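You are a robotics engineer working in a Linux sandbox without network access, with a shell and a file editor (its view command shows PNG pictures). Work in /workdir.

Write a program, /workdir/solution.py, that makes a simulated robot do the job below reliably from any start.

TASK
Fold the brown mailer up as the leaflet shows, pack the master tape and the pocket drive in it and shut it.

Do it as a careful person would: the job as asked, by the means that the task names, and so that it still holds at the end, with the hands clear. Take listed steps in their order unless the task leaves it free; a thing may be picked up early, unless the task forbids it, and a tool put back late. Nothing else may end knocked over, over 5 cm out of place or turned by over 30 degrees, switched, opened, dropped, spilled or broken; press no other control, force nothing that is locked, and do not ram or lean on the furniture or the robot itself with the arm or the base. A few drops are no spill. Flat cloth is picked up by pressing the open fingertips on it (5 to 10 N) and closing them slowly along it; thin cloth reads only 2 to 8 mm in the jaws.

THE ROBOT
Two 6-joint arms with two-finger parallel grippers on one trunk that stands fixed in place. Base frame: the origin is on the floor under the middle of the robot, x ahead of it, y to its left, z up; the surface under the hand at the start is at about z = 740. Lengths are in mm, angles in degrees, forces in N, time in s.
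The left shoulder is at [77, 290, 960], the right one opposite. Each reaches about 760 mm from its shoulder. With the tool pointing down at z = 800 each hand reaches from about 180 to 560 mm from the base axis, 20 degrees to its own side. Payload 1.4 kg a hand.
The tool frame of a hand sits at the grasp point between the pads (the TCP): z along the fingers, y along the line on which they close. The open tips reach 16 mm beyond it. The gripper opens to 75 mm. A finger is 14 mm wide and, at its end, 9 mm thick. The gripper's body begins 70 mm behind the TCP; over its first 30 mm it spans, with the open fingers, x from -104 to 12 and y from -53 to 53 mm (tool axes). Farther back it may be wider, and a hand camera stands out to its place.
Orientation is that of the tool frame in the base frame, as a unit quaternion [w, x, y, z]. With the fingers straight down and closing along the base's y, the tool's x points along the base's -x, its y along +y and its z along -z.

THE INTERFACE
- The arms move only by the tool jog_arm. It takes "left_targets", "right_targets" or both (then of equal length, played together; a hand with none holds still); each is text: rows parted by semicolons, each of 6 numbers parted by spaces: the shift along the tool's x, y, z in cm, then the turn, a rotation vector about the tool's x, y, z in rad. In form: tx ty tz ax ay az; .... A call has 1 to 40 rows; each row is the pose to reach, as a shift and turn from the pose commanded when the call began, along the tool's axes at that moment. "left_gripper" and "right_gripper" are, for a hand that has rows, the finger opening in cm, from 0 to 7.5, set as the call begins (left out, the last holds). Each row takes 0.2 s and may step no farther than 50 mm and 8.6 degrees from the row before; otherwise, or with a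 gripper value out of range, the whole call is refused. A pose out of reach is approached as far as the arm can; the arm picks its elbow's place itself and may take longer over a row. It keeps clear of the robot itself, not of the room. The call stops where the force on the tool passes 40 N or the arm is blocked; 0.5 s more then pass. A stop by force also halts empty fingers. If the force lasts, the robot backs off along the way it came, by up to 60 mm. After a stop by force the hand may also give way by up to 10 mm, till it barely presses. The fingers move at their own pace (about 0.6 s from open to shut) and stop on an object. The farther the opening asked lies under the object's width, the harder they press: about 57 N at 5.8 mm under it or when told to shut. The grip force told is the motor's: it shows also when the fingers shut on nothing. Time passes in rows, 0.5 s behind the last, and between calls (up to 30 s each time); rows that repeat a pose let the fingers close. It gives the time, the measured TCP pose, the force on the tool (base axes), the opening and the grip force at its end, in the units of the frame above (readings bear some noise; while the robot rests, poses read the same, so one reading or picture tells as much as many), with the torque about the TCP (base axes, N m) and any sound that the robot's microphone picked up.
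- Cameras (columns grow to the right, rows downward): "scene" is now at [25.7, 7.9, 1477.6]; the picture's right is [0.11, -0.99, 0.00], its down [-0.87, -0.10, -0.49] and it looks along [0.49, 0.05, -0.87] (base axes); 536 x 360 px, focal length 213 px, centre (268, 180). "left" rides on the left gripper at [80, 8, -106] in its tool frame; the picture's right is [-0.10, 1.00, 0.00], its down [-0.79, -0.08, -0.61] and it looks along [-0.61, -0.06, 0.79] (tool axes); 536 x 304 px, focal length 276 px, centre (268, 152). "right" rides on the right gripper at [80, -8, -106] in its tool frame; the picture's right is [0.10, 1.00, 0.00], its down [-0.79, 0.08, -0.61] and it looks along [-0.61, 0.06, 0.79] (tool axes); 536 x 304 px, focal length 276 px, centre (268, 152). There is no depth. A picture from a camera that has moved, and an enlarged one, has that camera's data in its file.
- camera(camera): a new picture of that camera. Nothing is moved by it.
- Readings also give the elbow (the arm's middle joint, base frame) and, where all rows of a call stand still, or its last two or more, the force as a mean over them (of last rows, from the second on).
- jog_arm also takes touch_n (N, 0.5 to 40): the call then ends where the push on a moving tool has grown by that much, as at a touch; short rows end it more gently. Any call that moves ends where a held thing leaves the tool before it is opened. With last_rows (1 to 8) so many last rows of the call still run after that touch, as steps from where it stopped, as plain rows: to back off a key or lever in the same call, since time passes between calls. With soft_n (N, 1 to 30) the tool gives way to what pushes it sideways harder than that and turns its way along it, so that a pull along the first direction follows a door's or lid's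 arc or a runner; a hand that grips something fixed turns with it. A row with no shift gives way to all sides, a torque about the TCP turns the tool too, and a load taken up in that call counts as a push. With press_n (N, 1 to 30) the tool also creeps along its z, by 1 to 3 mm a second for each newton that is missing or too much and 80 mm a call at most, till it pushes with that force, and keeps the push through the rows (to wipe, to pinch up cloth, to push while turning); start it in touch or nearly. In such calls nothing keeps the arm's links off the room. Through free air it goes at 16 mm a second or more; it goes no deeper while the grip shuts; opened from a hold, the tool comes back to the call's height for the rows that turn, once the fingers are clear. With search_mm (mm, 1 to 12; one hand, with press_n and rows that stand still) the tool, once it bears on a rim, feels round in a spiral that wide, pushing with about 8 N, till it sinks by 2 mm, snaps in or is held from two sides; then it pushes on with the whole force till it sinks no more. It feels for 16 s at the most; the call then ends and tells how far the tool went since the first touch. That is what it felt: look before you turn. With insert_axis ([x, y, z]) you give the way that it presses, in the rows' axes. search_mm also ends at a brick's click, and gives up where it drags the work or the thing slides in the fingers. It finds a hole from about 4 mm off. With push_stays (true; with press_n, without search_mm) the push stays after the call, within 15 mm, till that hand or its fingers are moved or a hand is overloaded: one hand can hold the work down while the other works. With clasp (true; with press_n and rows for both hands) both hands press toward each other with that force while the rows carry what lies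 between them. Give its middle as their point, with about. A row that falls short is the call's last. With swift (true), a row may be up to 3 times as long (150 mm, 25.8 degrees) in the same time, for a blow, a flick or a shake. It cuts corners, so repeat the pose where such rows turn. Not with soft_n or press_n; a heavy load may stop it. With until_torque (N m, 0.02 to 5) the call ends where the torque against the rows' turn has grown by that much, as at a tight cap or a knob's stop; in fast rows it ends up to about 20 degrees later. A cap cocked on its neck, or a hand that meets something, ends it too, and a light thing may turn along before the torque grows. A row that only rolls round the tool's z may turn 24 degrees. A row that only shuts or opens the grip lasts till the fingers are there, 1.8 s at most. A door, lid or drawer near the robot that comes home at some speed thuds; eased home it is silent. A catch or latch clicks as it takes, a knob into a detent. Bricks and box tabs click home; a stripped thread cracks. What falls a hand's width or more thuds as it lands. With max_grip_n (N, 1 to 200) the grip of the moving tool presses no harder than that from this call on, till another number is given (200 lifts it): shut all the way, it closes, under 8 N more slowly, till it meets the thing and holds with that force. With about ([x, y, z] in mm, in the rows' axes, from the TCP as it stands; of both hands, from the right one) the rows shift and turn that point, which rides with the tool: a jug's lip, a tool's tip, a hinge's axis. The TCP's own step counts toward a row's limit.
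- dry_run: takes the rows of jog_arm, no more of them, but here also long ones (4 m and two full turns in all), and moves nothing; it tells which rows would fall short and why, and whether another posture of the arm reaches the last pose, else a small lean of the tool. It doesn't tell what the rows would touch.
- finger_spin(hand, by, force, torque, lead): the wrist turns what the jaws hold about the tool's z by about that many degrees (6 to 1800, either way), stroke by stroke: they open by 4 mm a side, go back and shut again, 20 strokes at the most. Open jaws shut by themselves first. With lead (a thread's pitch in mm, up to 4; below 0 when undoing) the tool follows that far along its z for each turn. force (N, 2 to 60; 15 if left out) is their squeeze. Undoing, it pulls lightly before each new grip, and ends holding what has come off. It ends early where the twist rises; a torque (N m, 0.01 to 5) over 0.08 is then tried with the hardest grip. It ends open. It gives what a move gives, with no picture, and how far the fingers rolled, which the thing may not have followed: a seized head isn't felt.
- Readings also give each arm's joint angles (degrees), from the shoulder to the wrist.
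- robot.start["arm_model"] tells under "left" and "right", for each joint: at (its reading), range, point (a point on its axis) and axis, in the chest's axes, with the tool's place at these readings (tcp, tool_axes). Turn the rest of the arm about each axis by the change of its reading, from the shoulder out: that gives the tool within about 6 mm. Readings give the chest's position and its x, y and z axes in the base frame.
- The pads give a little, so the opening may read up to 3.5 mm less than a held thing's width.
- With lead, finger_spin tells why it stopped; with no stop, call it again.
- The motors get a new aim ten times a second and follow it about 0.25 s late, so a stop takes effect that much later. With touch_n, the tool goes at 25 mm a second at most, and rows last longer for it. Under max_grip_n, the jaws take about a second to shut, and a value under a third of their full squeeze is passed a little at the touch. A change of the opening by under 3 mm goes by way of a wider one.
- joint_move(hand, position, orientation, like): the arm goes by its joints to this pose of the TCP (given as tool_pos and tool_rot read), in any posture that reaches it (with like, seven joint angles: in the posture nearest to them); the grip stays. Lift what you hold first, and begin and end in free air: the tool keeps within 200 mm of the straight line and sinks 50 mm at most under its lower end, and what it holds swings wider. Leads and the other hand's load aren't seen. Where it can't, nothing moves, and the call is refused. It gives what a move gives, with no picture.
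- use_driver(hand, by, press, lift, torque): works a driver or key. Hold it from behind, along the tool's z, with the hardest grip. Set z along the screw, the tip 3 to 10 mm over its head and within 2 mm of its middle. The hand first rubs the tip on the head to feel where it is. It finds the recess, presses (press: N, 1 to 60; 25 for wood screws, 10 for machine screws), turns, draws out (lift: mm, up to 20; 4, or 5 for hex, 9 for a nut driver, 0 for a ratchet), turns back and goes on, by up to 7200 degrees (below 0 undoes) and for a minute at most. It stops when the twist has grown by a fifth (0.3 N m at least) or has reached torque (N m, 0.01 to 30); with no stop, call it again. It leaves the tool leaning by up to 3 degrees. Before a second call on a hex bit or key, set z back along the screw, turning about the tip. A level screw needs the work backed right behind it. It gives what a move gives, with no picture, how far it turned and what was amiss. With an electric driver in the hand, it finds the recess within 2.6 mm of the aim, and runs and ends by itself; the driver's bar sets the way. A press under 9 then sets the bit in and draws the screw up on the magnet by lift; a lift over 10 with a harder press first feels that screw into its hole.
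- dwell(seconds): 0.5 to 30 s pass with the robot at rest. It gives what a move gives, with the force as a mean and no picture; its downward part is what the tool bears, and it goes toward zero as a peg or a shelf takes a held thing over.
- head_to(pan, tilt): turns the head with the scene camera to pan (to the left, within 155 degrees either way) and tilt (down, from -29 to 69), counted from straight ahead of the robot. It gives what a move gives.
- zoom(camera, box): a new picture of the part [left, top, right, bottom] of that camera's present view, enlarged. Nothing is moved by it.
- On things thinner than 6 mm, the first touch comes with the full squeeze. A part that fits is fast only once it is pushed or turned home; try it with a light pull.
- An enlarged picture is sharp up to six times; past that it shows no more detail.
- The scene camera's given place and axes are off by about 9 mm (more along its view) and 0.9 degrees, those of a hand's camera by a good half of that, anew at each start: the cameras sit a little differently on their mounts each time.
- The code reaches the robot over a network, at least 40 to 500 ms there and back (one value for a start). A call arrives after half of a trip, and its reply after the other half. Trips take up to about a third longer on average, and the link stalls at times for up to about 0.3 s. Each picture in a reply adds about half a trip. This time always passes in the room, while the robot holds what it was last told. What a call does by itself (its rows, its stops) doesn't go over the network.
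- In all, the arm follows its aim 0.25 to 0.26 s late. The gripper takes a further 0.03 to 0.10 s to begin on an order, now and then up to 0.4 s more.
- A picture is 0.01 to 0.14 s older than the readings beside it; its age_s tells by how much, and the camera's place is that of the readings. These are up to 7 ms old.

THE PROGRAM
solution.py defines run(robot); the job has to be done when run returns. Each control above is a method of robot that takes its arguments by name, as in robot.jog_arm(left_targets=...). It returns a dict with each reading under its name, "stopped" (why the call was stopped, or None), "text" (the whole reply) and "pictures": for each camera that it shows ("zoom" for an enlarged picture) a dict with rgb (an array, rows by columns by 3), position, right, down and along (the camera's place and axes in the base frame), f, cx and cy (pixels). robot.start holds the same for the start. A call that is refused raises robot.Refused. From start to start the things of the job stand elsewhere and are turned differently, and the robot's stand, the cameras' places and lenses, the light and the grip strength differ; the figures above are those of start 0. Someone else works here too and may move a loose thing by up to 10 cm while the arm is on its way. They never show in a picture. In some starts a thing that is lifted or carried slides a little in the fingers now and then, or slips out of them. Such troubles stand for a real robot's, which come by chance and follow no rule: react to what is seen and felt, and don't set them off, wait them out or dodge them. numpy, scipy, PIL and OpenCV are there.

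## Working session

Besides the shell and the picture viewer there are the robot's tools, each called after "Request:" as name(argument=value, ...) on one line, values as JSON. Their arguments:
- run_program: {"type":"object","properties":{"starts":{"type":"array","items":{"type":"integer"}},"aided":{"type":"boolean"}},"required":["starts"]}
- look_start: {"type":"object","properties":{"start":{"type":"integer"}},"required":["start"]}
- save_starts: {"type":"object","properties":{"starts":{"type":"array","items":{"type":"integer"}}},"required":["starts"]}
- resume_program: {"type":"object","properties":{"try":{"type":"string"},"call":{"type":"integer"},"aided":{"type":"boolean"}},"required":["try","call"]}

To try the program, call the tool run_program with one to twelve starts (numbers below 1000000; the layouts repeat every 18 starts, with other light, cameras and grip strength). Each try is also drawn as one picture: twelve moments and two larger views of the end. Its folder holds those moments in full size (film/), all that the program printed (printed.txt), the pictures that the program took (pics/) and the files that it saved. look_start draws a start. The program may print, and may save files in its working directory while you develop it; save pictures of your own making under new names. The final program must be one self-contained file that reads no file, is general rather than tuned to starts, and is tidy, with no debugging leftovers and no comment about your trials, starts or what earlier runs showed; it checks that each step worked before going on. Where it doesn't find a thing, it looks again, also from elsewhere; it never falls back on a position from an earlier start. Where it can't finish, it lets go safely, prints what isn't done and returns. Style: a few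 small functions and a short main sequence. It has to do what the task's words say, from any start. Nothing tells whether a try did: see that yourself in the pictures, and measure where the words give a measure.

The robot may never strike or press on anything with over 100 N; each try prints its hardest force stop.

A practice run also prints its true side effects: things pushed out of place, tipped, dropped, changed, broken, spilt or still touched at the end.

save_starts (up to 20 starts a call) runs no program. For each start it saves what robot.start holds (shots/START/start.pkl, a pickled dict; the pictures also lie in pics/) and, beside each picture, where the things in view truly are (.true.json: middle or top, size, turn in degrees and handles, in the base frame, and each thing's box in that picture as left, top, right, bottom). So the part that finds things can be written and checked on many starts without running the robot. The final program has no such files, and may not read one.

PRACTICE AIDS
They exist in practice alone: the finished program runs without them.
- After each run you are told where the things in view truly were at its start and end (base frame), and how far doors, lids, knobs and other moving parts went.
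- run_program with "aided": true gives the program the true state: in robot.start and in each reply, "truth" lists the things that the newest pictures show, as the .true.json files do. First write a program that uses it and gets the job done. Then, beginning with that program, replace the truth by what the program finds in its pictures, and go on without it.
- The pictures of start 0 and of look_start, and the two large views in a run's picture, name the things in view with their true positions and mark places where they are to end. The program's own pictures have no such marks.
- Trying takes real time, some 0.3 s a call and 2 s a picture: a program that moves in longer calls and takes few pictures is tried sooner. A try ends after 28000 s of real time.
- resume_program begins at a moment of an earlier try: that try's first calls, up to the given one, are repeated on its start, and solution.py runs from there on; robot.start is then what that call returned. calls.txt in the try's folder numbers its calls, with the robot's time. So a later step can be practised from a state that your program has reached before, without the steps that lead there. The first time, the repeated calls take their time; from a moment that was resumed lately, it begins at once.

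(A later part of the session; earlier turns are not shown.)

```bash
cd /workdir; cat src/p_lid.py; cat src/z_main.py; cat src/n_step.py
```

```text
TUCKED = 112  # bent so far, the tuck flap passes the front wall and keeps most of its spring


def behind_tuck(job, angle, gap=0, push=(0, 0, 0), radius=43, give=0):
    """The waypoint that lays the right hand's front finger on the outside of the tuck flap,
    when the lid gives way by so many degrees."""
    frame = panel_frames({**job.angle, 'tuck flap': angle, 'lid': job.angle['lid'] + give})['tuck flap']
    R = turn(X, job.angle['lid'] * (job.angle['lid'] > 12) + np.interp(angle, [40, TUCKED], [0, -30])) @ hand(1, 55, 0, 90)
    return by_finger(1, frame((18, 212 + radius, -gap - np.interp(angle, [0, 60], [6.5, 10]))), R, 54, frame.R @ push)


def fold_tuck(job):
    """Clamps the lid high up and pushes the tuck flap over."""
    grip_panel(job, -1, 'lid', (-58, 50, 116), hand(-1, 72, 1, 90), 14)
    report(job, 'clamp', 'bw l tf llw', -1)
    set_upright(job, -1, 14)
    report(job, 'clamp', 'bw l tf llw', -1)
    look(job, {'back wall': (70, 100)})
    start, holder = job.angle['tuck flap'], job.now(-1)
    first = behind_tuck(job, start, 18)[0]
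    job.go(1, at(first(-85 * Z) - 70 * Y, first.R), at(first(-85 * Z), first.R), at(first.p, first.R), speed=200, grip=54)
    for part in np.split(np.r_[start + np.arange(3), np.linspace(start + 10, TUCKED + 4, 12)], 3):
        way = [behind_tuck(job, a, push=np.interp(a - start, [0, 3, 40], [2, 7, 6]) * Z) for a in part]
        job.both({1: way, -1: [at(holder.p, holder.R, -14 * Z - push * Y) for _, push in way]}, speed=45)
        report(job, 'tuck %d' % part[-1], 'bw l tf', 1, -1)
    job.hands.dwell(5)
    last = behind_tuck(job, 60, 15, radius=34)[0]
    job.go(1, behind_tuck(job, 95, radius=34), at(last.p, last.R), at(last(-60 * Z), last.R))
    report(job, 'rest', 'bw l tf', 1, -1)


def fold_wing(job, side):
    """Pushes a wing round with the front finger and pinches it flat against the lid."""
    name, R, opening = NAME[side] + ' lid wing', hand(side, 74, 0, 90), 52
    place_tray(job, side)
    grip_panel(job, -side, 'front wall', (-side * 22, -55, 49), turn(X, 4) @ hand(-side, 62, 0, 90), 16, 86)
    report(job, 'held', 'bw l tf llw rlw', -side)
    look(job)

    def behind(angle, gap=5, force=0):
        give = {'back wall': np.interp(force * cos(angle), [-2, 0, 2], [84, job.angle['back wall'], 91]),
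                'lid': 1.6 * force * cos(angle)}
        frame = panel_frames({**job.angle, **give, name: angle})[name]
        return by_finger(side, frame((side * 113, 152, -1.5 - gap)), R, opening, force * frame.R @ Z)
    start = job.angle[name]
    first = behind(start, 22)[0]
    job.go(side, at(first(-45 * Z) - 60 * Y + 15 * Z, R), at(first(-45 * Z), R), at(first.p, R), speed=200, grip=opening)
    for part in np.split(np.r_[start + np.arange(3), np.linspace(start + 10, 135, 12)], 3):
        job.go(side, *[behind(a, force=np.interp(a - start, [0, 3, 40], [1.5, 5, 4])) for a in part], speed=45)
        report(job, 'wing %d' % part[-1], 'bw l tf llw rlw', side, -side)
    job.go(side, at(job.now(side).p - 10 * Y, R), grip=30)
    job.hands.grip(side, 7.5)
    report(job, 'pinch', 'bw l tf llw rlw', side, -side)
    job.hands.dwell(5)
    job.go(side, behind(140), behind(110), behind(90), behind(80, 12), at(behind(80, 12)[0](-60 * Z), R), speed=60, grip=opening)
    job.angle['back wall'] = 84  # it has given way so far
    report(job, 'rest', 'bw l tf llw rlw', side, -side)


def lid_frame(job, angle):
    return panel_frames({**job.angle, 'lid': angle})['lid']


def straddle(job):
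    """Pushes the tuck flap toward the lid's crease, and pinches it so against the wings."""
    first = behind_tuck(job, 58, 18, radius=40)[0]
    way_in = [at(first(-70 * Z), first.R), at(first.p, first.R)]
    job.go(1, *way_in, speed=200, grip=54)
    for part, limit in zip(np.split(np.linspace(58, TUCKED - 2, 8), 2), (5.6, 7)):
        way = [behind_tuck(job, a, 0, np.interp(a, [56, 80], [0, 5.5]) * vec(0, -np.interp(a, [70, 105], [.6, 0]), 1),
                           np.interp(a, [58, 110], [40, 35]), np.interp(a, [58, 70, 110], [0, 4, 3])) for a in part]
        job.go(1, *way, speed=45)
        report(job, 'push %d' % (1 + (limit > 6)), 'bw l tf', 1)
        if np.linalg.norm(job.hands.arm[1].force()) > limit:
            job.go(1, *way_in[::-1])
            raise Failed('the tuck flap does not give way')
    opening = job.hands.grip(1, 32, 10)
    report(job, 'straddle', 'bw l tf', 1)
    if opening > 47:
        job.hands.grip(1, 70)
        job.go(1, *way_in[::-1])
        raise Failed('the fingers missed the tuck flap')
    job.gripping.add(1)
    job.angle['lid'] += 4


def swing_lid(job):
    """Carries the lid round till the tuck flap's end is behind the front wall.
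    Gives the point of the lid that the back finger lies on."""
    start = job.angle['lid']
    grasp = lid_frame(job, start).inverse() @ job.now(1)

    def on_lid(angle):
        """The force that shuts the lid and neither tips nor slides the mailer."""
        return lid_frame(job, angle).R @ vec(0, -min(7, 2.6 / np.tan(np.radians(max(angle, 1)))), 2.6)
    job.go(1, at(job.now(1).p, job.now(1).R, on_lid(start) * (start > 12) - 7 * Z * (start <= 12)))
    report(job, 'free', 'bw l tf llw rlw', 1)
    for a, b in ((8, 24), (32, 48), (52, 58), (62, 70)):
        if b > start:
            job.go(1, *[(lid_frame(job, a) @ grasp, on_lid(a)) for a in np.linspace(max(a, start), b, 3)], speed=50)
        report(job, 'lid %d' % b, 'fw bw l tf llw rlw', 1)
    return grasp((0, -22, -4))


def tuck_in(job):
    """Swings the lid over, lets the tuck flap go behind the front wall and pushes the lid down."""
    spot, opening = swing_lid(job), 48

    def press(angle, slant, force):
        R = turn(X, slant) @ hand(1, 50, 0, 90)
        return at(lid_frame(job, angle)(spot) + R @ (0, opening / 2 + 4, 4), R, (0, -.4, -force))
    job.go(1, at(job.now(1).p, job.now(1).R, (0, -.4, -4.5)))
    report(job, 'firm', 'fw bw l tf llw rlw', 1)
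    job.gripping.remove(1)
    job.go(1, press(76, 25, 4.5), speed=40, grip=opening)
    report(job, 'open', 'fw bw l tf llw rlw', 1)
    job.go(1, press(80, 10, 4.5), press(86, -3, 6), press(92, -10, 11), speed=40)
    job.hands.dwell(6)
    report(job, 'home', 'fw bw l tf llw rlw', 1)
    job.go(1, at(job.now(1).p, job.now(1).R), at(job.now(1).p + 70 * Z, job.now(1).R), speed=40)
    job.angle.update({'back wall': 91, 'tuck flap': 88})
    report(job, 'tucked', 'fw bw l tf llw rlw', 1)


def press_home(job):
    """Presses the lid down while the other hand sets the front wall upright, so that it holds the tuck flap fast."""
    top, front = hand(1, 45, 0, 90), hand(-1, 45, 20, 90)
    job.go(1, at((30, -22, 140), top), at((-12, -22, 88), top), speed=200, grip=0)
    job.go(1, *[at((-12, -22, 64), top, -force * Z) for force in (0, 3, 7, 12)], speed=40)
    job.go(-1, at((-65, -95, 95), front), at((-20, -78, 44), front), speed=200, grip=0)
    job.go(-1, at((-20, -63, 44), front, 4 * Y), speed=40)
    job.hands.dwell(8)
    report(job, 'upright', 'fw bw l tf llw rlw', 1, -1)
    job.go(-1, at((-20, -80, 44), front), at((-65, -95, 95), front))
    job.go(1, at(job.now(1).p, top), at(job.now(1).p + 70 * Z, top), speed=40)
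    report(job, 'shut', 'fw bw l tf llw rlw', 1)


def close_up_lid(job):
    place_tray(job)
    attempt(job, 'fold the tuck flap', fold_tuck, lambda: job.angle['tuck flap'] > 20, {'tuck flap': (-20, 80)}, 3)
    job.angle['tuck flap'] = 62  # seen almost edge on, it can't be measured well
    mark(job, 'tuck')
    for side in NAME:
        wing = NAME[side] + ' lid wing'
        attempt(job, 'fold the ' + wing, lambda job: fold_wing(job, side), lambda: job.angle[wing] > 84, {wing: (0, 120)}, 4)
    mark(job, 'wings')
    shut(job)


def reopen(job):
    """Pushes a lid that has sprung back half way upright again, by the tuck flap's edge."""
    R, start = hand(1, 55, 0, 90), job.angle['lid']

    def on_edge(angle, gap=0, force=0):
        frame = panel_frames({**job.angle, 'lid': angle, 'back wall': np.interp(angle, [10, start], [84, 91])})['tuck flap']
        edge = frame((-28, 267, 0)) - (gap + 11) * Y
        return at(edge + 26 * R @ Z, R, force * np.cross(edge - (0, 50, 62), X) / 130)
    hold(job, -1, (-73, -40), hand(-1, 66, 0, 90), (1.5, 0, -14), 66)
    report(job, 'ledge', 'bw l tf llw rlw', -1)
    first = on_edge(start, 16)[0]
    job.go(1, at(first(-80 * Z), R), at(first.p, R), speed=200, grip=0)
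    for part in np.split(np.linspace(start, -40, 12), 4):
        job.go(1, *[on_edge(a, force=np.interp(start - a, [0, 80], [.5, 3])) for a in part], speed=60)
        report(job, 'open %d' % part[-1], 'bw l tf llw rlw', 1, -1)
    job.hands.dwell(6)
    job.go(1, on_edge(0), on_edge(20, 15), at(on_edge(20, 15)[0](-80 * Z), R))
    job.angle['back wall'] = 84
    report(job, 'opened', 'bw l tf llw rlw', 1, -1)


def look_at_lid(job):
    """From the head a lid that is ajar looks much like a shut one, so the right hand looks at it from the side."""
    job.go(1, *[at((200, 0, 170), hand(1, 20, 0, 90))] * 3, speed=220, grip=75)
    picture = job.hand_picture(1)
    search_angle(job, picture, [{'back wall': wall, 'lid': lid} for wall in (83, 91) for lid in range(16, 97, 4)], ['tuck flap'])
    search_angle(job, picture, guesses('tuck flap', 40, 100), [])
    report(job, 'beside %d %d' % (job.angle['lid'], job.angle['tuck flap']), 'bw l tf', 1)
    make_way(job, 1)
    look_well(job)


def first_stroke(job):
    place_tray(job)
    straddle(job)
    tuck_in(job)


def later_stroke(job):
    """A lid that has been over once is too soft to push against, so the left hand stands in its wing's way."""
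    place_tray(job)
    R = hand(-1, 66, 0, 90)
    stop = panel_frames({**job.angle, 'lid': job.angle['lid'] + 3})['left lid wing']((-133, 166, 12))
    way_in = [at(stop - 80 * R @ Z - 20 * Y, R), at(stop - 20 * Y, R)]
    job.go(-1, *way_in, speed=200, grip=0)
    job.go(-1, at(stop, R), speed=50)
    report(job, 'stop', 'bw l tf llw', -1)
    try:
        straddle(job)
    finally:
        job.go(-1, *way_in[::-1])
    report(job, 'alone', 'bw l tf llw', 1)
    tuck_in(job)


def shut(job):
    """Does what the lid's angle calls for, till it is seen to be shut. It only stays low if the tuck flap is in."""
    step = first_stroke
    for _ in range(10):
        try_once(job, step, {'lid': (-12, 96)})
        if job.angle['lid'] > 24:
            look_at_lid(job)
        if step is press_home and job.angle['back wall'] + job.angle['lid'] > 178 and job.angle['front wall'] > 84:
            return
        step = press_home if job.angle['lid'] > 58 else reopen if job.angle['lid'] > 10 else later_stroke
    raise Failed('the lid does not stay shut')


def set_out(job):
    survey(job)
    look_well(job)
    clear_space(job)
    place_blank(job)


STEPS = {'lay the flat mailer ready': set_out, 'fold its walls': fold_walls,
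         'pack the master tape and the pocket drive': pack, 'shut the lid': close_up_lid}


def run(robot):
    job, to_do = Job(robot), list(STEPS)
    try:
        while to_do:
            STEPS[to_do[0]](job)
            to_do.pop(0)
        print('The mailer is folded, packed and shut.')
    except Exception as trouble:
        with suppress(Exception):
            withdraw(job)
        print('Stopped: %s. Not done: %s.' % (trouble, '; '.join(to_do)))


def hold(job, side, point, R, push, height=5):
    """Presses shut fingertips on the card."""
    point = vec(*point, height)
    job.go(side, at(point + 85 * Z, R), at(point + 14 * Z, R), speed=220, grip=0)
    job.go(side, at(point - 4 * Z, R), speed=60)
    job.go(side, at(job.now(side).p, R, push))


def grip_panel(job, side, name, point, R, force, angle=91):
    """Grips a panel that stands about upright, sets its wall to an angle and presses the mailer on the table by it."""
    upright = Frame(point, R)
    now = panel_frames(job.angle)[name] @ panel_frames({'front wall': angle, 'back wall': angle})[name].inverse() @ upright
    rolled = R @ turn(rotvec(R.T @ now.R) * (.3, 1, 1))  # the arm can't follow the whole slant of the lid
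    job.go(side, *round_lid(job, side, Frame(now(-95 * Z), rolled)), speed=220, grip=75 if name == 'lid' else 56)
    job.go(side, at(now.p, rolled), speed=100)
    job.gripping.add(side)
    if not 1 < job.hands.grip(side, 0) < 8:
        raise Failed('the fingers missed the ' + name)
    job.go(side, at(upright.p + (job.now(side).p - now.p) * (1, 0, 1), R, -force * Z / 2), speed=50)
    job.go(side, at(job.now(side).p, R, -force * Z))
    job.angle[name.replace('lid', 'back wall')] = angle - 1


def set_upright(job, side, force, pulls=(2, 4, 4, 0)):
    """Draws the gripped lid forward. A back wall that leans out tips the mailer and lifts its ears."""
    holder = job.now(side)
    job.go(side, *[at(holder.p - 5 * Y, holder.R, (0, -pull, -force)) for pull in pulls])


def grip_front(job, side, x=48, out=30, force=16):
    grip_panel(job, side, 'front wall', (side * x, -51, 35), hand(side, out, -1, 90), force)


def lift_off(job, *sides, height=110):
    """Takes the load off the hands, lets go and draws them back along the fingers."""
    for side in job.gripping & set(sides):
        job.go(side, at(job.now(side).p, job.now(side).R))
        job.hands.grip(side, 45)
        job.gripping.remove(side)
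        job.go(side, at(job.now(side)(-70 * Z), job.now(side).R), speed=150)
    now = {side: job.now(side) for side in sides}
    job.both({side: [at(pose.p, pose.R), at(pose(-max(0, height - pose.p[2]) * Z), pose.R)] for side, pose in now.items()}, speed=200)


def withdraw(job):
    """Lets go and takes both hands clear, even if a move is stopped on the way."""
    for _ in range(3):
        with suppress(Failed):
            lift_off(job, *NAME)
            return make_way(job, *NAME)
    raise Failed('the hands are caught')


def try_once(job, step, unsure=None):
    """Runs a step as far as it goes, and looks at what it has done. Unsure names the angles that it changes, with their ranges."""
    try:
        step(job)
    except Failed as trouble:
        print('Setback:', trouble)
        report(job, 'FAILED %s' % trouble, '', 1, -1)
    withdraw(job)
    look_well(job, unsure)


def attempt(job, what, step, done, unsure=None, tries=5):
    """Repeats a step till a new picture shows that it has worked."""
    for _ in range(tries):
        if done():
            return
        try_once(job, step, unsure)
    if not done():
        raise Failed('could not ' + what)
```

```bash
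cd /workdir; cat runs/063_start219/printed.txt | tail -30 | cut -c1-220; echo; tail -90 runs/063_start219/log.txt | cut -c1-230
```

```text
look      #414 fit 0.90 box [380.7  49.3 741.2] -92.3 err [-4.3  3.3] 0.7 tilt 0 fw=86(89) bw=92(91?) rfe=95(90?) rbe=83(90?) row=88(90?) rwt=92(79.3) riw=89(100?) lfe=99(90) lbe=87(90) llw=-4(-3) low=89(90) lwt=91(79.7) liw=88(10
saw       #415 master tape 0.11 [364.2  57.8 760.2] 88 err [-117.8  292.8] 2 tilt 0
saw       #417 master tape 0.76 [ 480.5 -230.5  741.2] -93 err [-1.5  4.5] -0 tilt 0
saw       #420 master tape 0.73 [ 477.  -229.   741.2] -92 err [-5.  6.] 1 tilt 0
table     #421 t=871 box [385  46 741] -93/0  R [274.6 104.2  -7.2] F [-0.  -0.1 -2.6] op 74.5
gripped   #423 t=873 box [385  46 741] -93/0  R [273.1 105.9  -4.4] F [0.4 0.1 1.5] op 56.8
lowered   #426 t=886 box [385  46 741] -93/0 l=-1 fw=89 R [-1.3  2.6 31. ] F [ 0.1  0.2 -0.4] op 56.8
look      #431 fit 0.89 box [380.7  49.  741.2] -92.1 err [-4.3  3. ] 0.9 tilt 0 fw=83(85) bw=88(87?) rfe=94(89?) rbe=83(89?) row=88(90?) rwt=92(79.4) riw=89(100?) lfe=100(89) lbe=87(89) llw=-4(-3) low=89(90) lwt=91(79.7) liw=88(1
saw       #432 master tape 0.64 [381.2  53.5 760.2] 88 err [-4.8  3.5] 2 tilt 0
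MARK packed 432
slid      #438 t=903 box [390  23 743] -91/2  L [-28.2 -52.7  38.2] F [0.  0.1 0. ] op 2.4
carried   #439 t=904 box [390  22 743] -91/2  L [-27.8 -52.3  38.4] F [ 0.   0.1 -0.1] op 2.4
look      #445 fit 0.88 box [387.   25.6 741.2] -90.3 err [-4.   3.6] 0.7 tilt 0 fw=88(90?) bw=88(87?) rfe=96(90) rbe=83(89?) row=87(90) rwt=92(79.4) riw=88(100?) lfe=99(90) lbe=87(89) llw=-5(-3) low=89(90) lwt=91(79.8) liw=87(100
clamp     #450 t=922 box [392  21 742] -90/0 bw=87 l=3 tf=-0 llw=-0 L [-60.1  53.7 113.7] F [  0.6   1.  -14.1] op 2.1
clamp     #451 t=923 box [392  21 742] -90/0 bw=91 l=-1 tf=-0 llw=-0 L [-59.7  48.  113.4] F [  0.5   1.3 -13.9] op 2.1
look      #452 fit 0.86 box [388.   25.2 741.2] -89.3 err [-4.   4.2] 0.7 tilt 0 fw=89(90) bw=92(91) rfe=96(90?) rbe=83(89?) row=87(90?) rwt=92(79.4) riw=88(100?) lfe=99(90) lbe=87(90) low=89(90) lwt=91(79.8) liw=87(99)
tuck 18   #454 t=931 box [394  24 742] -94/0 bw=91 l=3 tf=24 R [ 13.2  63.6 193.5] F [ 1.3 -5.7 -0.4] op 53.1 L [-60.   51.6 113.7] F [  0.5   6.7 -13.7] op 2.6 LIMIT {'trail left': 14.6}
tuck 67   #455 t=933 box [394  24 741] -94/0 bw=91 l=2 tf=64 R [ 13.7  45.8 170.6] F [ 1.4 -3.7 -2.8] op 53.7 L [-59.5  51.6 113.7] F [  0.3   2.9 -13.8] op 2.6 LIMIT {'trail left': 14.0}
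tuck 116  #456 t=935 box [396  23 741] -92/0 bw=91 l=2 tf=123 R [ 20.1  36.3 121.9] F [-0.1  1.7 -3.1] op 54.0 L [-57.1  50.3 113.4] F [ -1.4  -2.5 -13.5] op 2.1
rest      #458 t=943 box [397  22 741] -91/0 bw=91 l=2 tf=72 R [ 63.2  64.6 221.6] F [0.7 0.3 1.4] op 53.7 L [-57.2  50.5 113.4] F [ -1.2  -2.4 -13.4] op 2.0
look      #464 fit 0.87 box [393.6  25.4 741.2] -90.3 err [-4.4  3.4] 0.7 tilt 0 fw=88(90?) bw=93(91?) tf=69(72) rfe=96(90) rbe=83(90?) row=88(90) rwt=93(79.4) riw=88(100?) lfe=100(90) lbe=87(90) low=89(90) lwt=92(79.8) liw=87(99)
MARK tuck 464
slid      #470 t=963 box [390  39 742] -92/0  L [-23.5 -46.5  37.1] F [-0.3 -0.5  0.9] op 2.3
carried   #471 t=964 box [387  43 742] -92/0  L [-27.3 -50.3  37. ] F [-0.2 -0.5  1. ] op 2.3
look      #477 fit 0.88 box [382.5  45.7 741.2] -90.9 err [-4.5  2.7] 1.1 tilt 0 fw=88(90) bw=91(91?) tf=62(67) rfe=96(90?) rbe=83(90?) row=88(90?) rwt=93(79.4) riw=88(100?) lfe=99(90) lbe=87(90) low=89(90) lwt=92(79.8) liw=87(99)
held      #482 t=981 box [389  43 742] -91/0 bw=91 l=-1 tf=67? llw=0 rlw=-0? L [-20.8 -56.8  47.5] F [ -0.1   1.4 -15.3] op 2.5
look      #483 fit 0.83 box [384.4  46.8 741.2] -90.0 err [-4.6  3.8] 1.0 tilt 0 fw=86(88) bw=91(91) tf=63(67?) rfe=96(90) rbe=83(90?) row=88(90?) rwt=94(79.4) riw=89(100) lfe=99(90) lbe=87(90) low=89(90) lwt=92(79.8) liw=87(99)
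look      #483 fit 0.64 box [384.4  42.1 741.2] -89.8 err [-4.6 -0.9] 1.2 tilt 0 fw=86(88) bw=91(91) tf=63(67?) rfe=95(90) rbe=83(90?) row=84(90?) rwt=92(79.4) riw=87(100) lfe=99(90) lbe=87(90) low=89(90) lwt=92(79.8) liw=87(99)
look      #483 fit 0.75 box [384.3  47.1 741.2] -89.9 err [-4.7  4.1] 1.1 tilt 0 fw=86(88) bw=91(91) tf=63(67?) rfe=96(90) rbe=82(90?) row=88(90?) rwt=92(79.4) riw=88(100) lfe=99(90) lbe=87(90) low=89(90) lwt=92(79.8) liw=87(99)
wing 21   #485 t=990 box [389  43 744] -91/3 bw=91 l=-1? tf=67? llw=0? rlw=30 R [102.5  54.2  97. ] F [-0.3 -2.  -0.1] op 51.4 L [-21.  -58.7  47.4] F [  0.4   1.5 -15.5] op 2.5
wing 78   #486 t=991 box [388  43 745] -91/4 bw=91? l=4 tf=67? llw=0? rlw=82 R [77.7 36.6 98.9] F [-0.8 -1.2  0.5] op 51.4 L [-21.  -59.2  47.5] F [  0.5   1.5 -15.6] op 2.5
wing 135  #487 t=994 box [389  43 741] -91/0 bw=82 l=-3 tf=67 llw=0? rlw=142 R [ 42.5  70.9 110.1] F [-1.7  1.3 -0.1] op 51.7 L [-21.2 -59.   47.6] F [  0.8   1.6 -15.8] op 2.5
STOPPED stopped in row 1 (right hand): the held thing left the tool; the commanded pose is now the measured one
pinch     #490 t=998 box [388  43 742] -92/0 bw=84 l=2 tf=38 llw=0? rlw=172 R [ 42.5  59.4 108.7] F [0.2 0.1 0.1] op 7.2 L [-21.5 -60.2  46.3] F [  0.1   1.4 -15.3] op 2.5
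rest      #492 t=1007 box [388  43 742] -92/0 bw=84 l=2? tf=38? llw=0? rlw=102 R [145.7  39.5 113.5] F [ 1.  -0.5  1. ] op 52.5 L [-21.2 -60.7  46.2] F [ -0.3   1.3 -15. ] op 2.5
look      #500 fit 0.83 box [381.1  52.7 741.2] -93.2 err [-4.9  3.7] 0.8 tilt 0 fw=85(87) bw=86(84?) tf=55(57) rfe=94(89?) rbe=83(89?) rlw=100(102) row=87(90?) rwt=94(79.5) riw=89(100?) lfe=99(89) lbe=87(89) low=89(90) lwt=92(80.
look      #500 fit 0.85 box [381.3  52.5 741.2] -93.1 err [-4.7  3.5] 0.9 tilt 0 fw=86(87) bw=85(84?) tf=55(57) rfe=95(89?) rbe=84(89?) rlw=94(102) row=87(90?) rwt=93(79.5) riw=88(100?) lfe=99(89) lbe=87(89) low=89(90) lwt=92(80.0
slid      #506 t=1031 box [387 -21 743] -91/1  L [-29.7 -50.5  37.5] F [-0.  -0.3 -0.1] op 2.2
carried   #507 t=1032 box [387 -21 743] -91/1  L [-28.9 -51.   38.1] F [ 0.2 -0.  -0.4] op 2.2
look      #513 fit 0.85 box [384.2 -17.5 741.2] -89.9 err [-2.8  3.5] 1.1 tilt 0 fw=89(89?) bw=85(84?) tf=55(58) rfe=96(90) rbe=84(89) rlw=101(102) row=87(90) rwt=93(79.6) riw=87(100) lfe=98(89) lbe=87(89?) low=89(90) lwt=92(80.0)
held      #518 t=1048 box [388 -21 743] -91/2 bw=84 l=1 tf=58? llw=0? rlw=102 R [ 22.9 -55.6  49. ] F [  0.2  -0.7 -15.9] op 2.1
look      #519 fit 0.96 box [384.5 -18.5 741.2] -89.8 err [-3.5  2.5] 1.2 tilt 2 fw=85(89) bw=86(84) tf=55(58?) rfe=96(89) rbe=84(89) rlw=101(102) row=87(90) rwt=93(79.5) riw=87(100) lfe=98(89) lbe=87(89?) low=88(90?) lwt=93(80.0)
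wing 20   #521 t=1056 box [387 -21 744] -91/3 bw=84? l=1? tf=58? llw=34 rlw=102 L [-104.4   52.6   94.7] F [-0.  -2.1  0.1] op 51.4 R [ 21.7 -56.1  49.2] F [  0.1  -0.7 -16.1] op 2.1
wing 77   #522 t=1058 box [387 -21 745] -91/4 bw=84? l=-1 tf=58? llw=82 rlw=102? L [-78.5  36.2  98. ] F [ 0.8 -0.6  0.6] op 51.5 R [ 21.7 -56.4  49.2] F [  0.2  -0.7 -16.2] op 2.1
wing 135  #523 t=1060 box [387 -21 741] -91/0 bw=82 l=-4 tf=58 llw=145 rlw=102? L [-44.2  71.  107.8] F [1.7 0.9 0. ] op 51.5 R [ 21.7 -56.1  49.3] F [  0.1  -0.7 -16.2] op 2.1
pinch     #525 t=1067 box [388 -21 742] -91/0 bw=82 l=3 tf=58 llw=171 rlw=102? L [-44.6  58.6 106. ] F [0.4 0.5 0. ] op 7.8 R [ 21.7 -56.   49.4] F [  0.2  -0.8 -16.2] op 2.1
rest      #527 t=1076 box [388 -21 742] -91/0 bw=82 l=3? tf=58? llw=102 rlw=102 L [-146.1   49.9  119.6] F [0.1 0.3 0.1] op 52.1 R [ 21.7 -56.   49.3] F [  0.   -0.6 -16.2] op 2.1
look      #533 fit 0.86 box [384.4 -18.1 741.2] -89.6 err [-3.6  2.9] 1.4 tilt 0 fw=85(87?) bw=83(82?) tf=55(58) rfe=97(89) rbe=84(89) rlw=101(102) row=88(90) rwt=93(79.7) riw=87(100) lfe=97(89) lbe=88(89?) llw=101(102) low=88(90)
MARK wings 533
slid      #539 t=1096 box [392  16 743] -92/2  L [-24.1 -49.6  39.4] F [-0.  -0.2  0.3] op 2.3
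carried   #540 t=1097 box [391  17 743] -92/1  L [-25.8 -50.1  38.8] F [-0.3 -0.5  0.9] op 2.3
look      #546 fit 0.87 box [387.8  20.9 741.2] -91.6 err [-4.2  2.9] 1.4 tilt 0 fw=87(89?) bw=83(82?) tf=55(58) rfe=97(89) rbe=84(89?) rlw=100(102) row=87(90) rwt=96(79.7) riw=89(100?) lfe=99(89) lbe=88(90) llw=103(102) low=89(90
push 1    #548 t=1112 box [392  18 741] -93/0 bw=82 l=4 tf=106 R [ 24.3  60.7 147.4] F [-0.2  0.2 -2. ] op 53.5
push 2    #549 t=1113 box [392  18 741] -93/0 bw=82 l=5 tf=115 R [ 23.5  58.3 135.4] F [-1.5  0.9 -4.3] op 53.8
straddle  #550 t=1115 box [392  18 743] -93/1 bw=82 l=4 tf=116 R [ 21.7  54.9 139.4] F [-1.1  1.2 -5. ] op 37.8
free      #551 t=1116 box [392  18 742] -93/0 bw=82 l=3 tf=116 llw=102 rlw=102 R [ 22.3  54.7 139.5] F [-0.2 -0.1 -7.2] op 37.8
lid 24    #552 t=1118 box [392  18 741] -93/0 fw=89 bw=89 l=17 tf=116 llw=102 rlw=102 R [ 21.9  18.8 132.4] F [-0.5  0.5 -7. ] op 35.9
lid 48    #553 t=1120 box [393  19 741] -92/0 fw=89 bw=90 l=40 tf=116 llw=102 rlw=102 R [ 21.6  -8.2 112.2] F [-1.   1.4 -4.8] op 35.9
Setback: test
FAILED test #553 t=1120 box [393  19 741] -92/0  R [ 21.6  -8.2 112.2] F [-1.   1.4 -4.8] op 35.9 L [-247.4  -85.   189.4] F [ 0.  -0.   0.3] op 45.2
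look      #559 fit 0.86 box [382.8   9.4 741.2] -93.7 err [-3.2  3.4] 1.3 tilt 0 fw=87(89?) bw=81(90?) l=32(19?) tf=65(72) rfe=96(90) rbe=84(90?) rlw=100(102) row=87(90) rwt=96(79.7) riw=89(100) lfe=100(90) lbe=88(90?) llw=101(102
beside 92 60 #561 t=1132 box [386   6 741] -95/0 bw=90 l=19 tf=72 R [200.   -0.6 170. ] F [ 0.   0.1 -0.1] op 74.6
look      #563 fit 0.50 box [383.4   8.4 741.2] -93.6 err [-2.6  2.4] 1.4 tilt 0 fw=86(89?) bw=93(90?) l=93(19?) tf=60(72) rfe=96(90) rbe=84(90?) rlw=100(102) row=88(90) rwt=94(79.7) riw=87(100) lfe=100(90) lbe=88(90?) llw=101(102
look      #563 fit 0.43 box [402.5   6.3 741.2] -93.5 err [16.5  0.3] 1.5 tilt 0 fw=86(89?) bw=92(90?) l=92(19?) tf=60(72) rfe=96(90) rbe=84(90?) rlw=100(102) row=89(90) rwt=94(79.7) riw=86(100) lfe=101(90) lbe=88(90?) llw=101(102
look      #563 fit 0.43 box [386.    8.7 741.2] -93.7 err [-0.   2.7] 1.3 tilt 0 fw=85(89?) bw=89(90?) l=92(19?) tf=60(72) rfe=96(90) rbe=84(90?) rlw=100(102) row=88(90) rwt=96(79.7) riw=89(100) lfe=99(90) lbe=88(90?) llw=101(102)
look      #564 fit 0.59 box [412.8   5.4 741.2] -92.9 err [26.8 -0.6] 2.1 tilt 0 fw=88(89?) bw=91(90?) l=91(19?) tf=60(72) rfe=96(90) rbe=84(90?) rlw=100(102) row=90(90) rwt=97(79.7) riw=89(100) lfe=98(90) lbe=88(90?) llw=101(102)
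look      #564 fit 0.56 box [383.1  12.3 741.2] -93.6 err [-2.9  6.3] 1.4 tilt 0 fw=88(89?) bw=92(90?) l=89(19?) tf=60(72) rfe=95(90) rbe=85(90?) rlw=100(102) row=84(90) rwt=98(79.7) riw=90(100) lfe=101(90) lbe=89(90?) llw=101(102
look      #564 fit 0.59 box [409.3   5.1 741.2] -92.8 err [23.3 -0.9] 2.2 tilt 0 fw=83(89?) bw=88(90?) l=94(19?) tf=59(72) rfe=95(90) rbe=85(90?) rlw=100(102) row=90(90) rwt=96(79.7) riw=88(100) lfe=98(90) lbe=88(90?) llw=101(102)
upright   #569 t=1169 box [435  91 741] -89/0 fw=89 bw=90 l=19 tf=80 llw=102? rlw=102 R [ -7.9 -23.3  62.9] F [ -0.6  -0.6 -12.6] op 0.0 L [-20.6 -41.8  58.1] F [ 2.3  2.6 -2. ] op 0.0
shut      #571 t=1174 box [435  91 741] -89/0 fw=89 bw=90? l=18 tf=72 llw=102 rlw=102 R [ -6.7 -23.7 128.4] F [ 0.8 -0.1  1.3] op 0.0
look      #574 fit 0.11 box [423.4 -19.7 741.2] -99.0 err [ -11.6 -110.7] -10.0 tilt 0 fw=85(89) bw=90(90) l=56(18) tf=59(72) rfe=95(90?) rbe=85(90?) rlw=100(102) row=90(90?) rwt=96(79.9?) riw=88(99?) lfe=98(90) lbe=88(90) llw=101
look      #574 fit 0.15 box [430.4 -15.7 741.2] -92.2 err [  -4.6 -106.7] -3.2 tilt 0 fw=87(89) bw=88(90) l=51(18) tf=59(72) rfe=95(90?) rbe=85(90?) rlw=100(102) row=90(90?) rwt=96(79.9?) riw=88(99?) lfe=98(90) lbe=88(90) llw=102(
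look      #574 fit 0.16 box [432.4  -4.1 741.2] -89.4 err [ -2.6 -95.1] -0.4 tilt 0 fw=87(89) bw=88(90) l=52(18) tf=59(72) rfe=95(90?) rbe=85(90?) rlw=100(102) row=90(90?) rwt=96(79.9?) riw=88(99?) lfe=99(90) lbe=88(90) llw=101(10
look      #575 fit 0.64 box [469.1  94.8 741.2] -85.9 err [34.1  3.8] 3.1 tilt 0 fw=80(89) bw=91(90) l=38(18) tf=59(72) rfe=95(90?) rbe=85(90?) rlw=99(102) row=91(90?) rwt=95(79.9?) riw=88(99?) lfe=97(90) lbe=88(90) llw=101(102) l
look      #575 fit 0.89 box [431.   94.5 741.2] -88.3 err [-4.   3.5] 0.7 tilt 0 fw=86(89) bw=87(90) l=25(18) tf=67(72) rfe=94(90?) rbe=85(90?) rlw=101(102) row=88(90?) rwt=96(79.9?) riw=88(99?) lfe=99(90) lbe=88(90) llw=104(102) 
beside 92 72 #577 t=1196 box [435  91 741] -89/0 bw=90? l=18 tf=72 R [200.8  -0.2 171.1] F [-0.  -0.  -0.4] op 74.6
look      #579 fit 0.50 box [431.   94.6 741.2] -88.5 err [-4.   3.6] 0.5 tilt 0 fw=87(89) bw=91(90) l=89(18) tf=72(72) rfe=94(90?) rbe=85(90?) rlw=101(102) row=88(90?) rwt=96(79.9?) riw=88(99?) lfe=98(90) lbe=88(90) llw=104(102) 
look      #579 fit 0.48 box [434.6  95.6 741.2] -88.4 err [-0.4  4.6] 0.6 tilt 0 fw=85(89) bw=89(90) l=94(18) tf=76(72) rfe=93(90?) rbe=84(90?) rlw=101(102) row=87(90?) rwt=96(79.9?) riw=88(99?) lfe=100(90) lbe=88(90) llw=104(102)
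look      #579 fit 0.38 box [424.1  94.7 741.2] -88.2 err [-10.9   3.7] 0.8 tilt 0 fw=86(89) bw=89(90) l=92(18) tf=72(72) rfe=94(90?) rbe=85(90?) rlw=101(102) row=88(90?) rwt=97(79.9?) riw=89(99?) lfe=100(90) lbe=88(90) llw=104(10
look      #580 fit 0.62 box [430.8  98.2 741.2] -88.4 err [-4.2  7.2] 0.6 tilt 0 fw=88(89) bw=90(90) l=93(18) tf=82(72) rfe=91(90?) rbe=86(90?) rlw=101(102) row=85(90?) rwt=98(79.9?) riw=90(99?) lfe=100(90) lbe=88(90) llw=104(102)
look      #580 fit 0.55 box [465.5  99.6 741.2] -82.8 err [30.5  8.6] 6.2 tilt 0 fw=83(89) bw=90(90) l=97(18) tf=76(72) rfe=92(90?) rbe=85(90?) rlw=101(102) row=87(90?) rwt=95(79.9?) riw=88(99?) lfe=98(90) lbe=88(90) llw=104(102) 
look      #580 fit 0.59 box [434.9  99.4 741.2] -86.0 err [-0.1  8.4] 3.0 tilt 0 fw=84(89) bw=90(90) l=93(18) tf=77(72) rfe=90(90?) rbe=86(90?) rlw=101(102) row=84(90?) rwt=97(79.9?) riw=89(99?) lfe=100(90) lbe=88(90) llw=104(102)
look      #582 fit 0.59 box [430.2  98.9 741.2] -88.4 err [-4.8  7.9] 0.6 tilt 0 fw=89(89) bw=90(90) l=90(18) tf=84(72) rfe=88(90?) rbe=89(90?) rlw=101(102) row=84(90?) rwt=100(79.9?) riw=91(99?) lfe=99(90) lbe=88(90) llw=104(102)
look      #582 fit 0.43 box [424.5  98.1 741.2] -88.2 err [-10.5   7.1] 0.8 tilt 0 fw=90(89) bw=90(90) l=89(18) tf=84(72) rfe=89(90?) rbe=89(90?) rlw=101(102) row=85(90?) rwt=100(79.9?) riw=91(99?) lfe=101(90) lbe=88(90) llw=104(1
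look      #582 fit 0.39 box [436.6  98.5 741.2] -88.2 err [1.6 7.5] 0.8 tilt 0 fw=88(89) bw=88(90) l=91(18) tf=81(72) rfe=90(90?) rbe=88(90?) rlw=101(102) row=85(90?) rwt=99(79.9?) riw=91(99?) lfe=99(90) lbe=88(90) llw=104(102) lo
look      #583 fit 0.65 box [430.5  98.8 741.2] -88.3 err [-4.5  7.8] 0.7 tilt 0 fw=89(89) bw=91(90) l=90(18) tf=84(72) rfe=89(90?) rbe=88(90?) rlw=101(102) row=84(90?) rwt=99(79.9?) riw=91(99?) lfe=100(90) lbe=89(90) llw=104(102)
look      #583 fit 0.61 box [468.7 102.3 741.2] -86.6 err [33.7 11.3] 2.4 tilt 0 fw=80(89) bw=90(90) l=93(18) tf=83(72) rfe=88(90?) rbe=88(90?) rlw=101(102) row=83(90?) rwt=97(79.9?) riw=89(99?) lfe=100(90) lbe=84(90) llw=104(102)
look      #583 fit 0.63 box [429.5  98.8 741.2] -87.3 err [-5.5  7.8] 1.7 tilt 0 fw=88(89) bw=91(90) l=90(18) tf=85(72) rfe=90(90?) rbe=88(90?) rlw=101(102) row=84(90?) rwt=99(79.9?) riw=91(99?) lfe=100(90) lbe=89(90) llw=104(102)
end       #583 t=1228 box [435  91 741] -89/0 fw=89 bw=90 l=18 tf=72 llw=102 rlw=102
DONE
```

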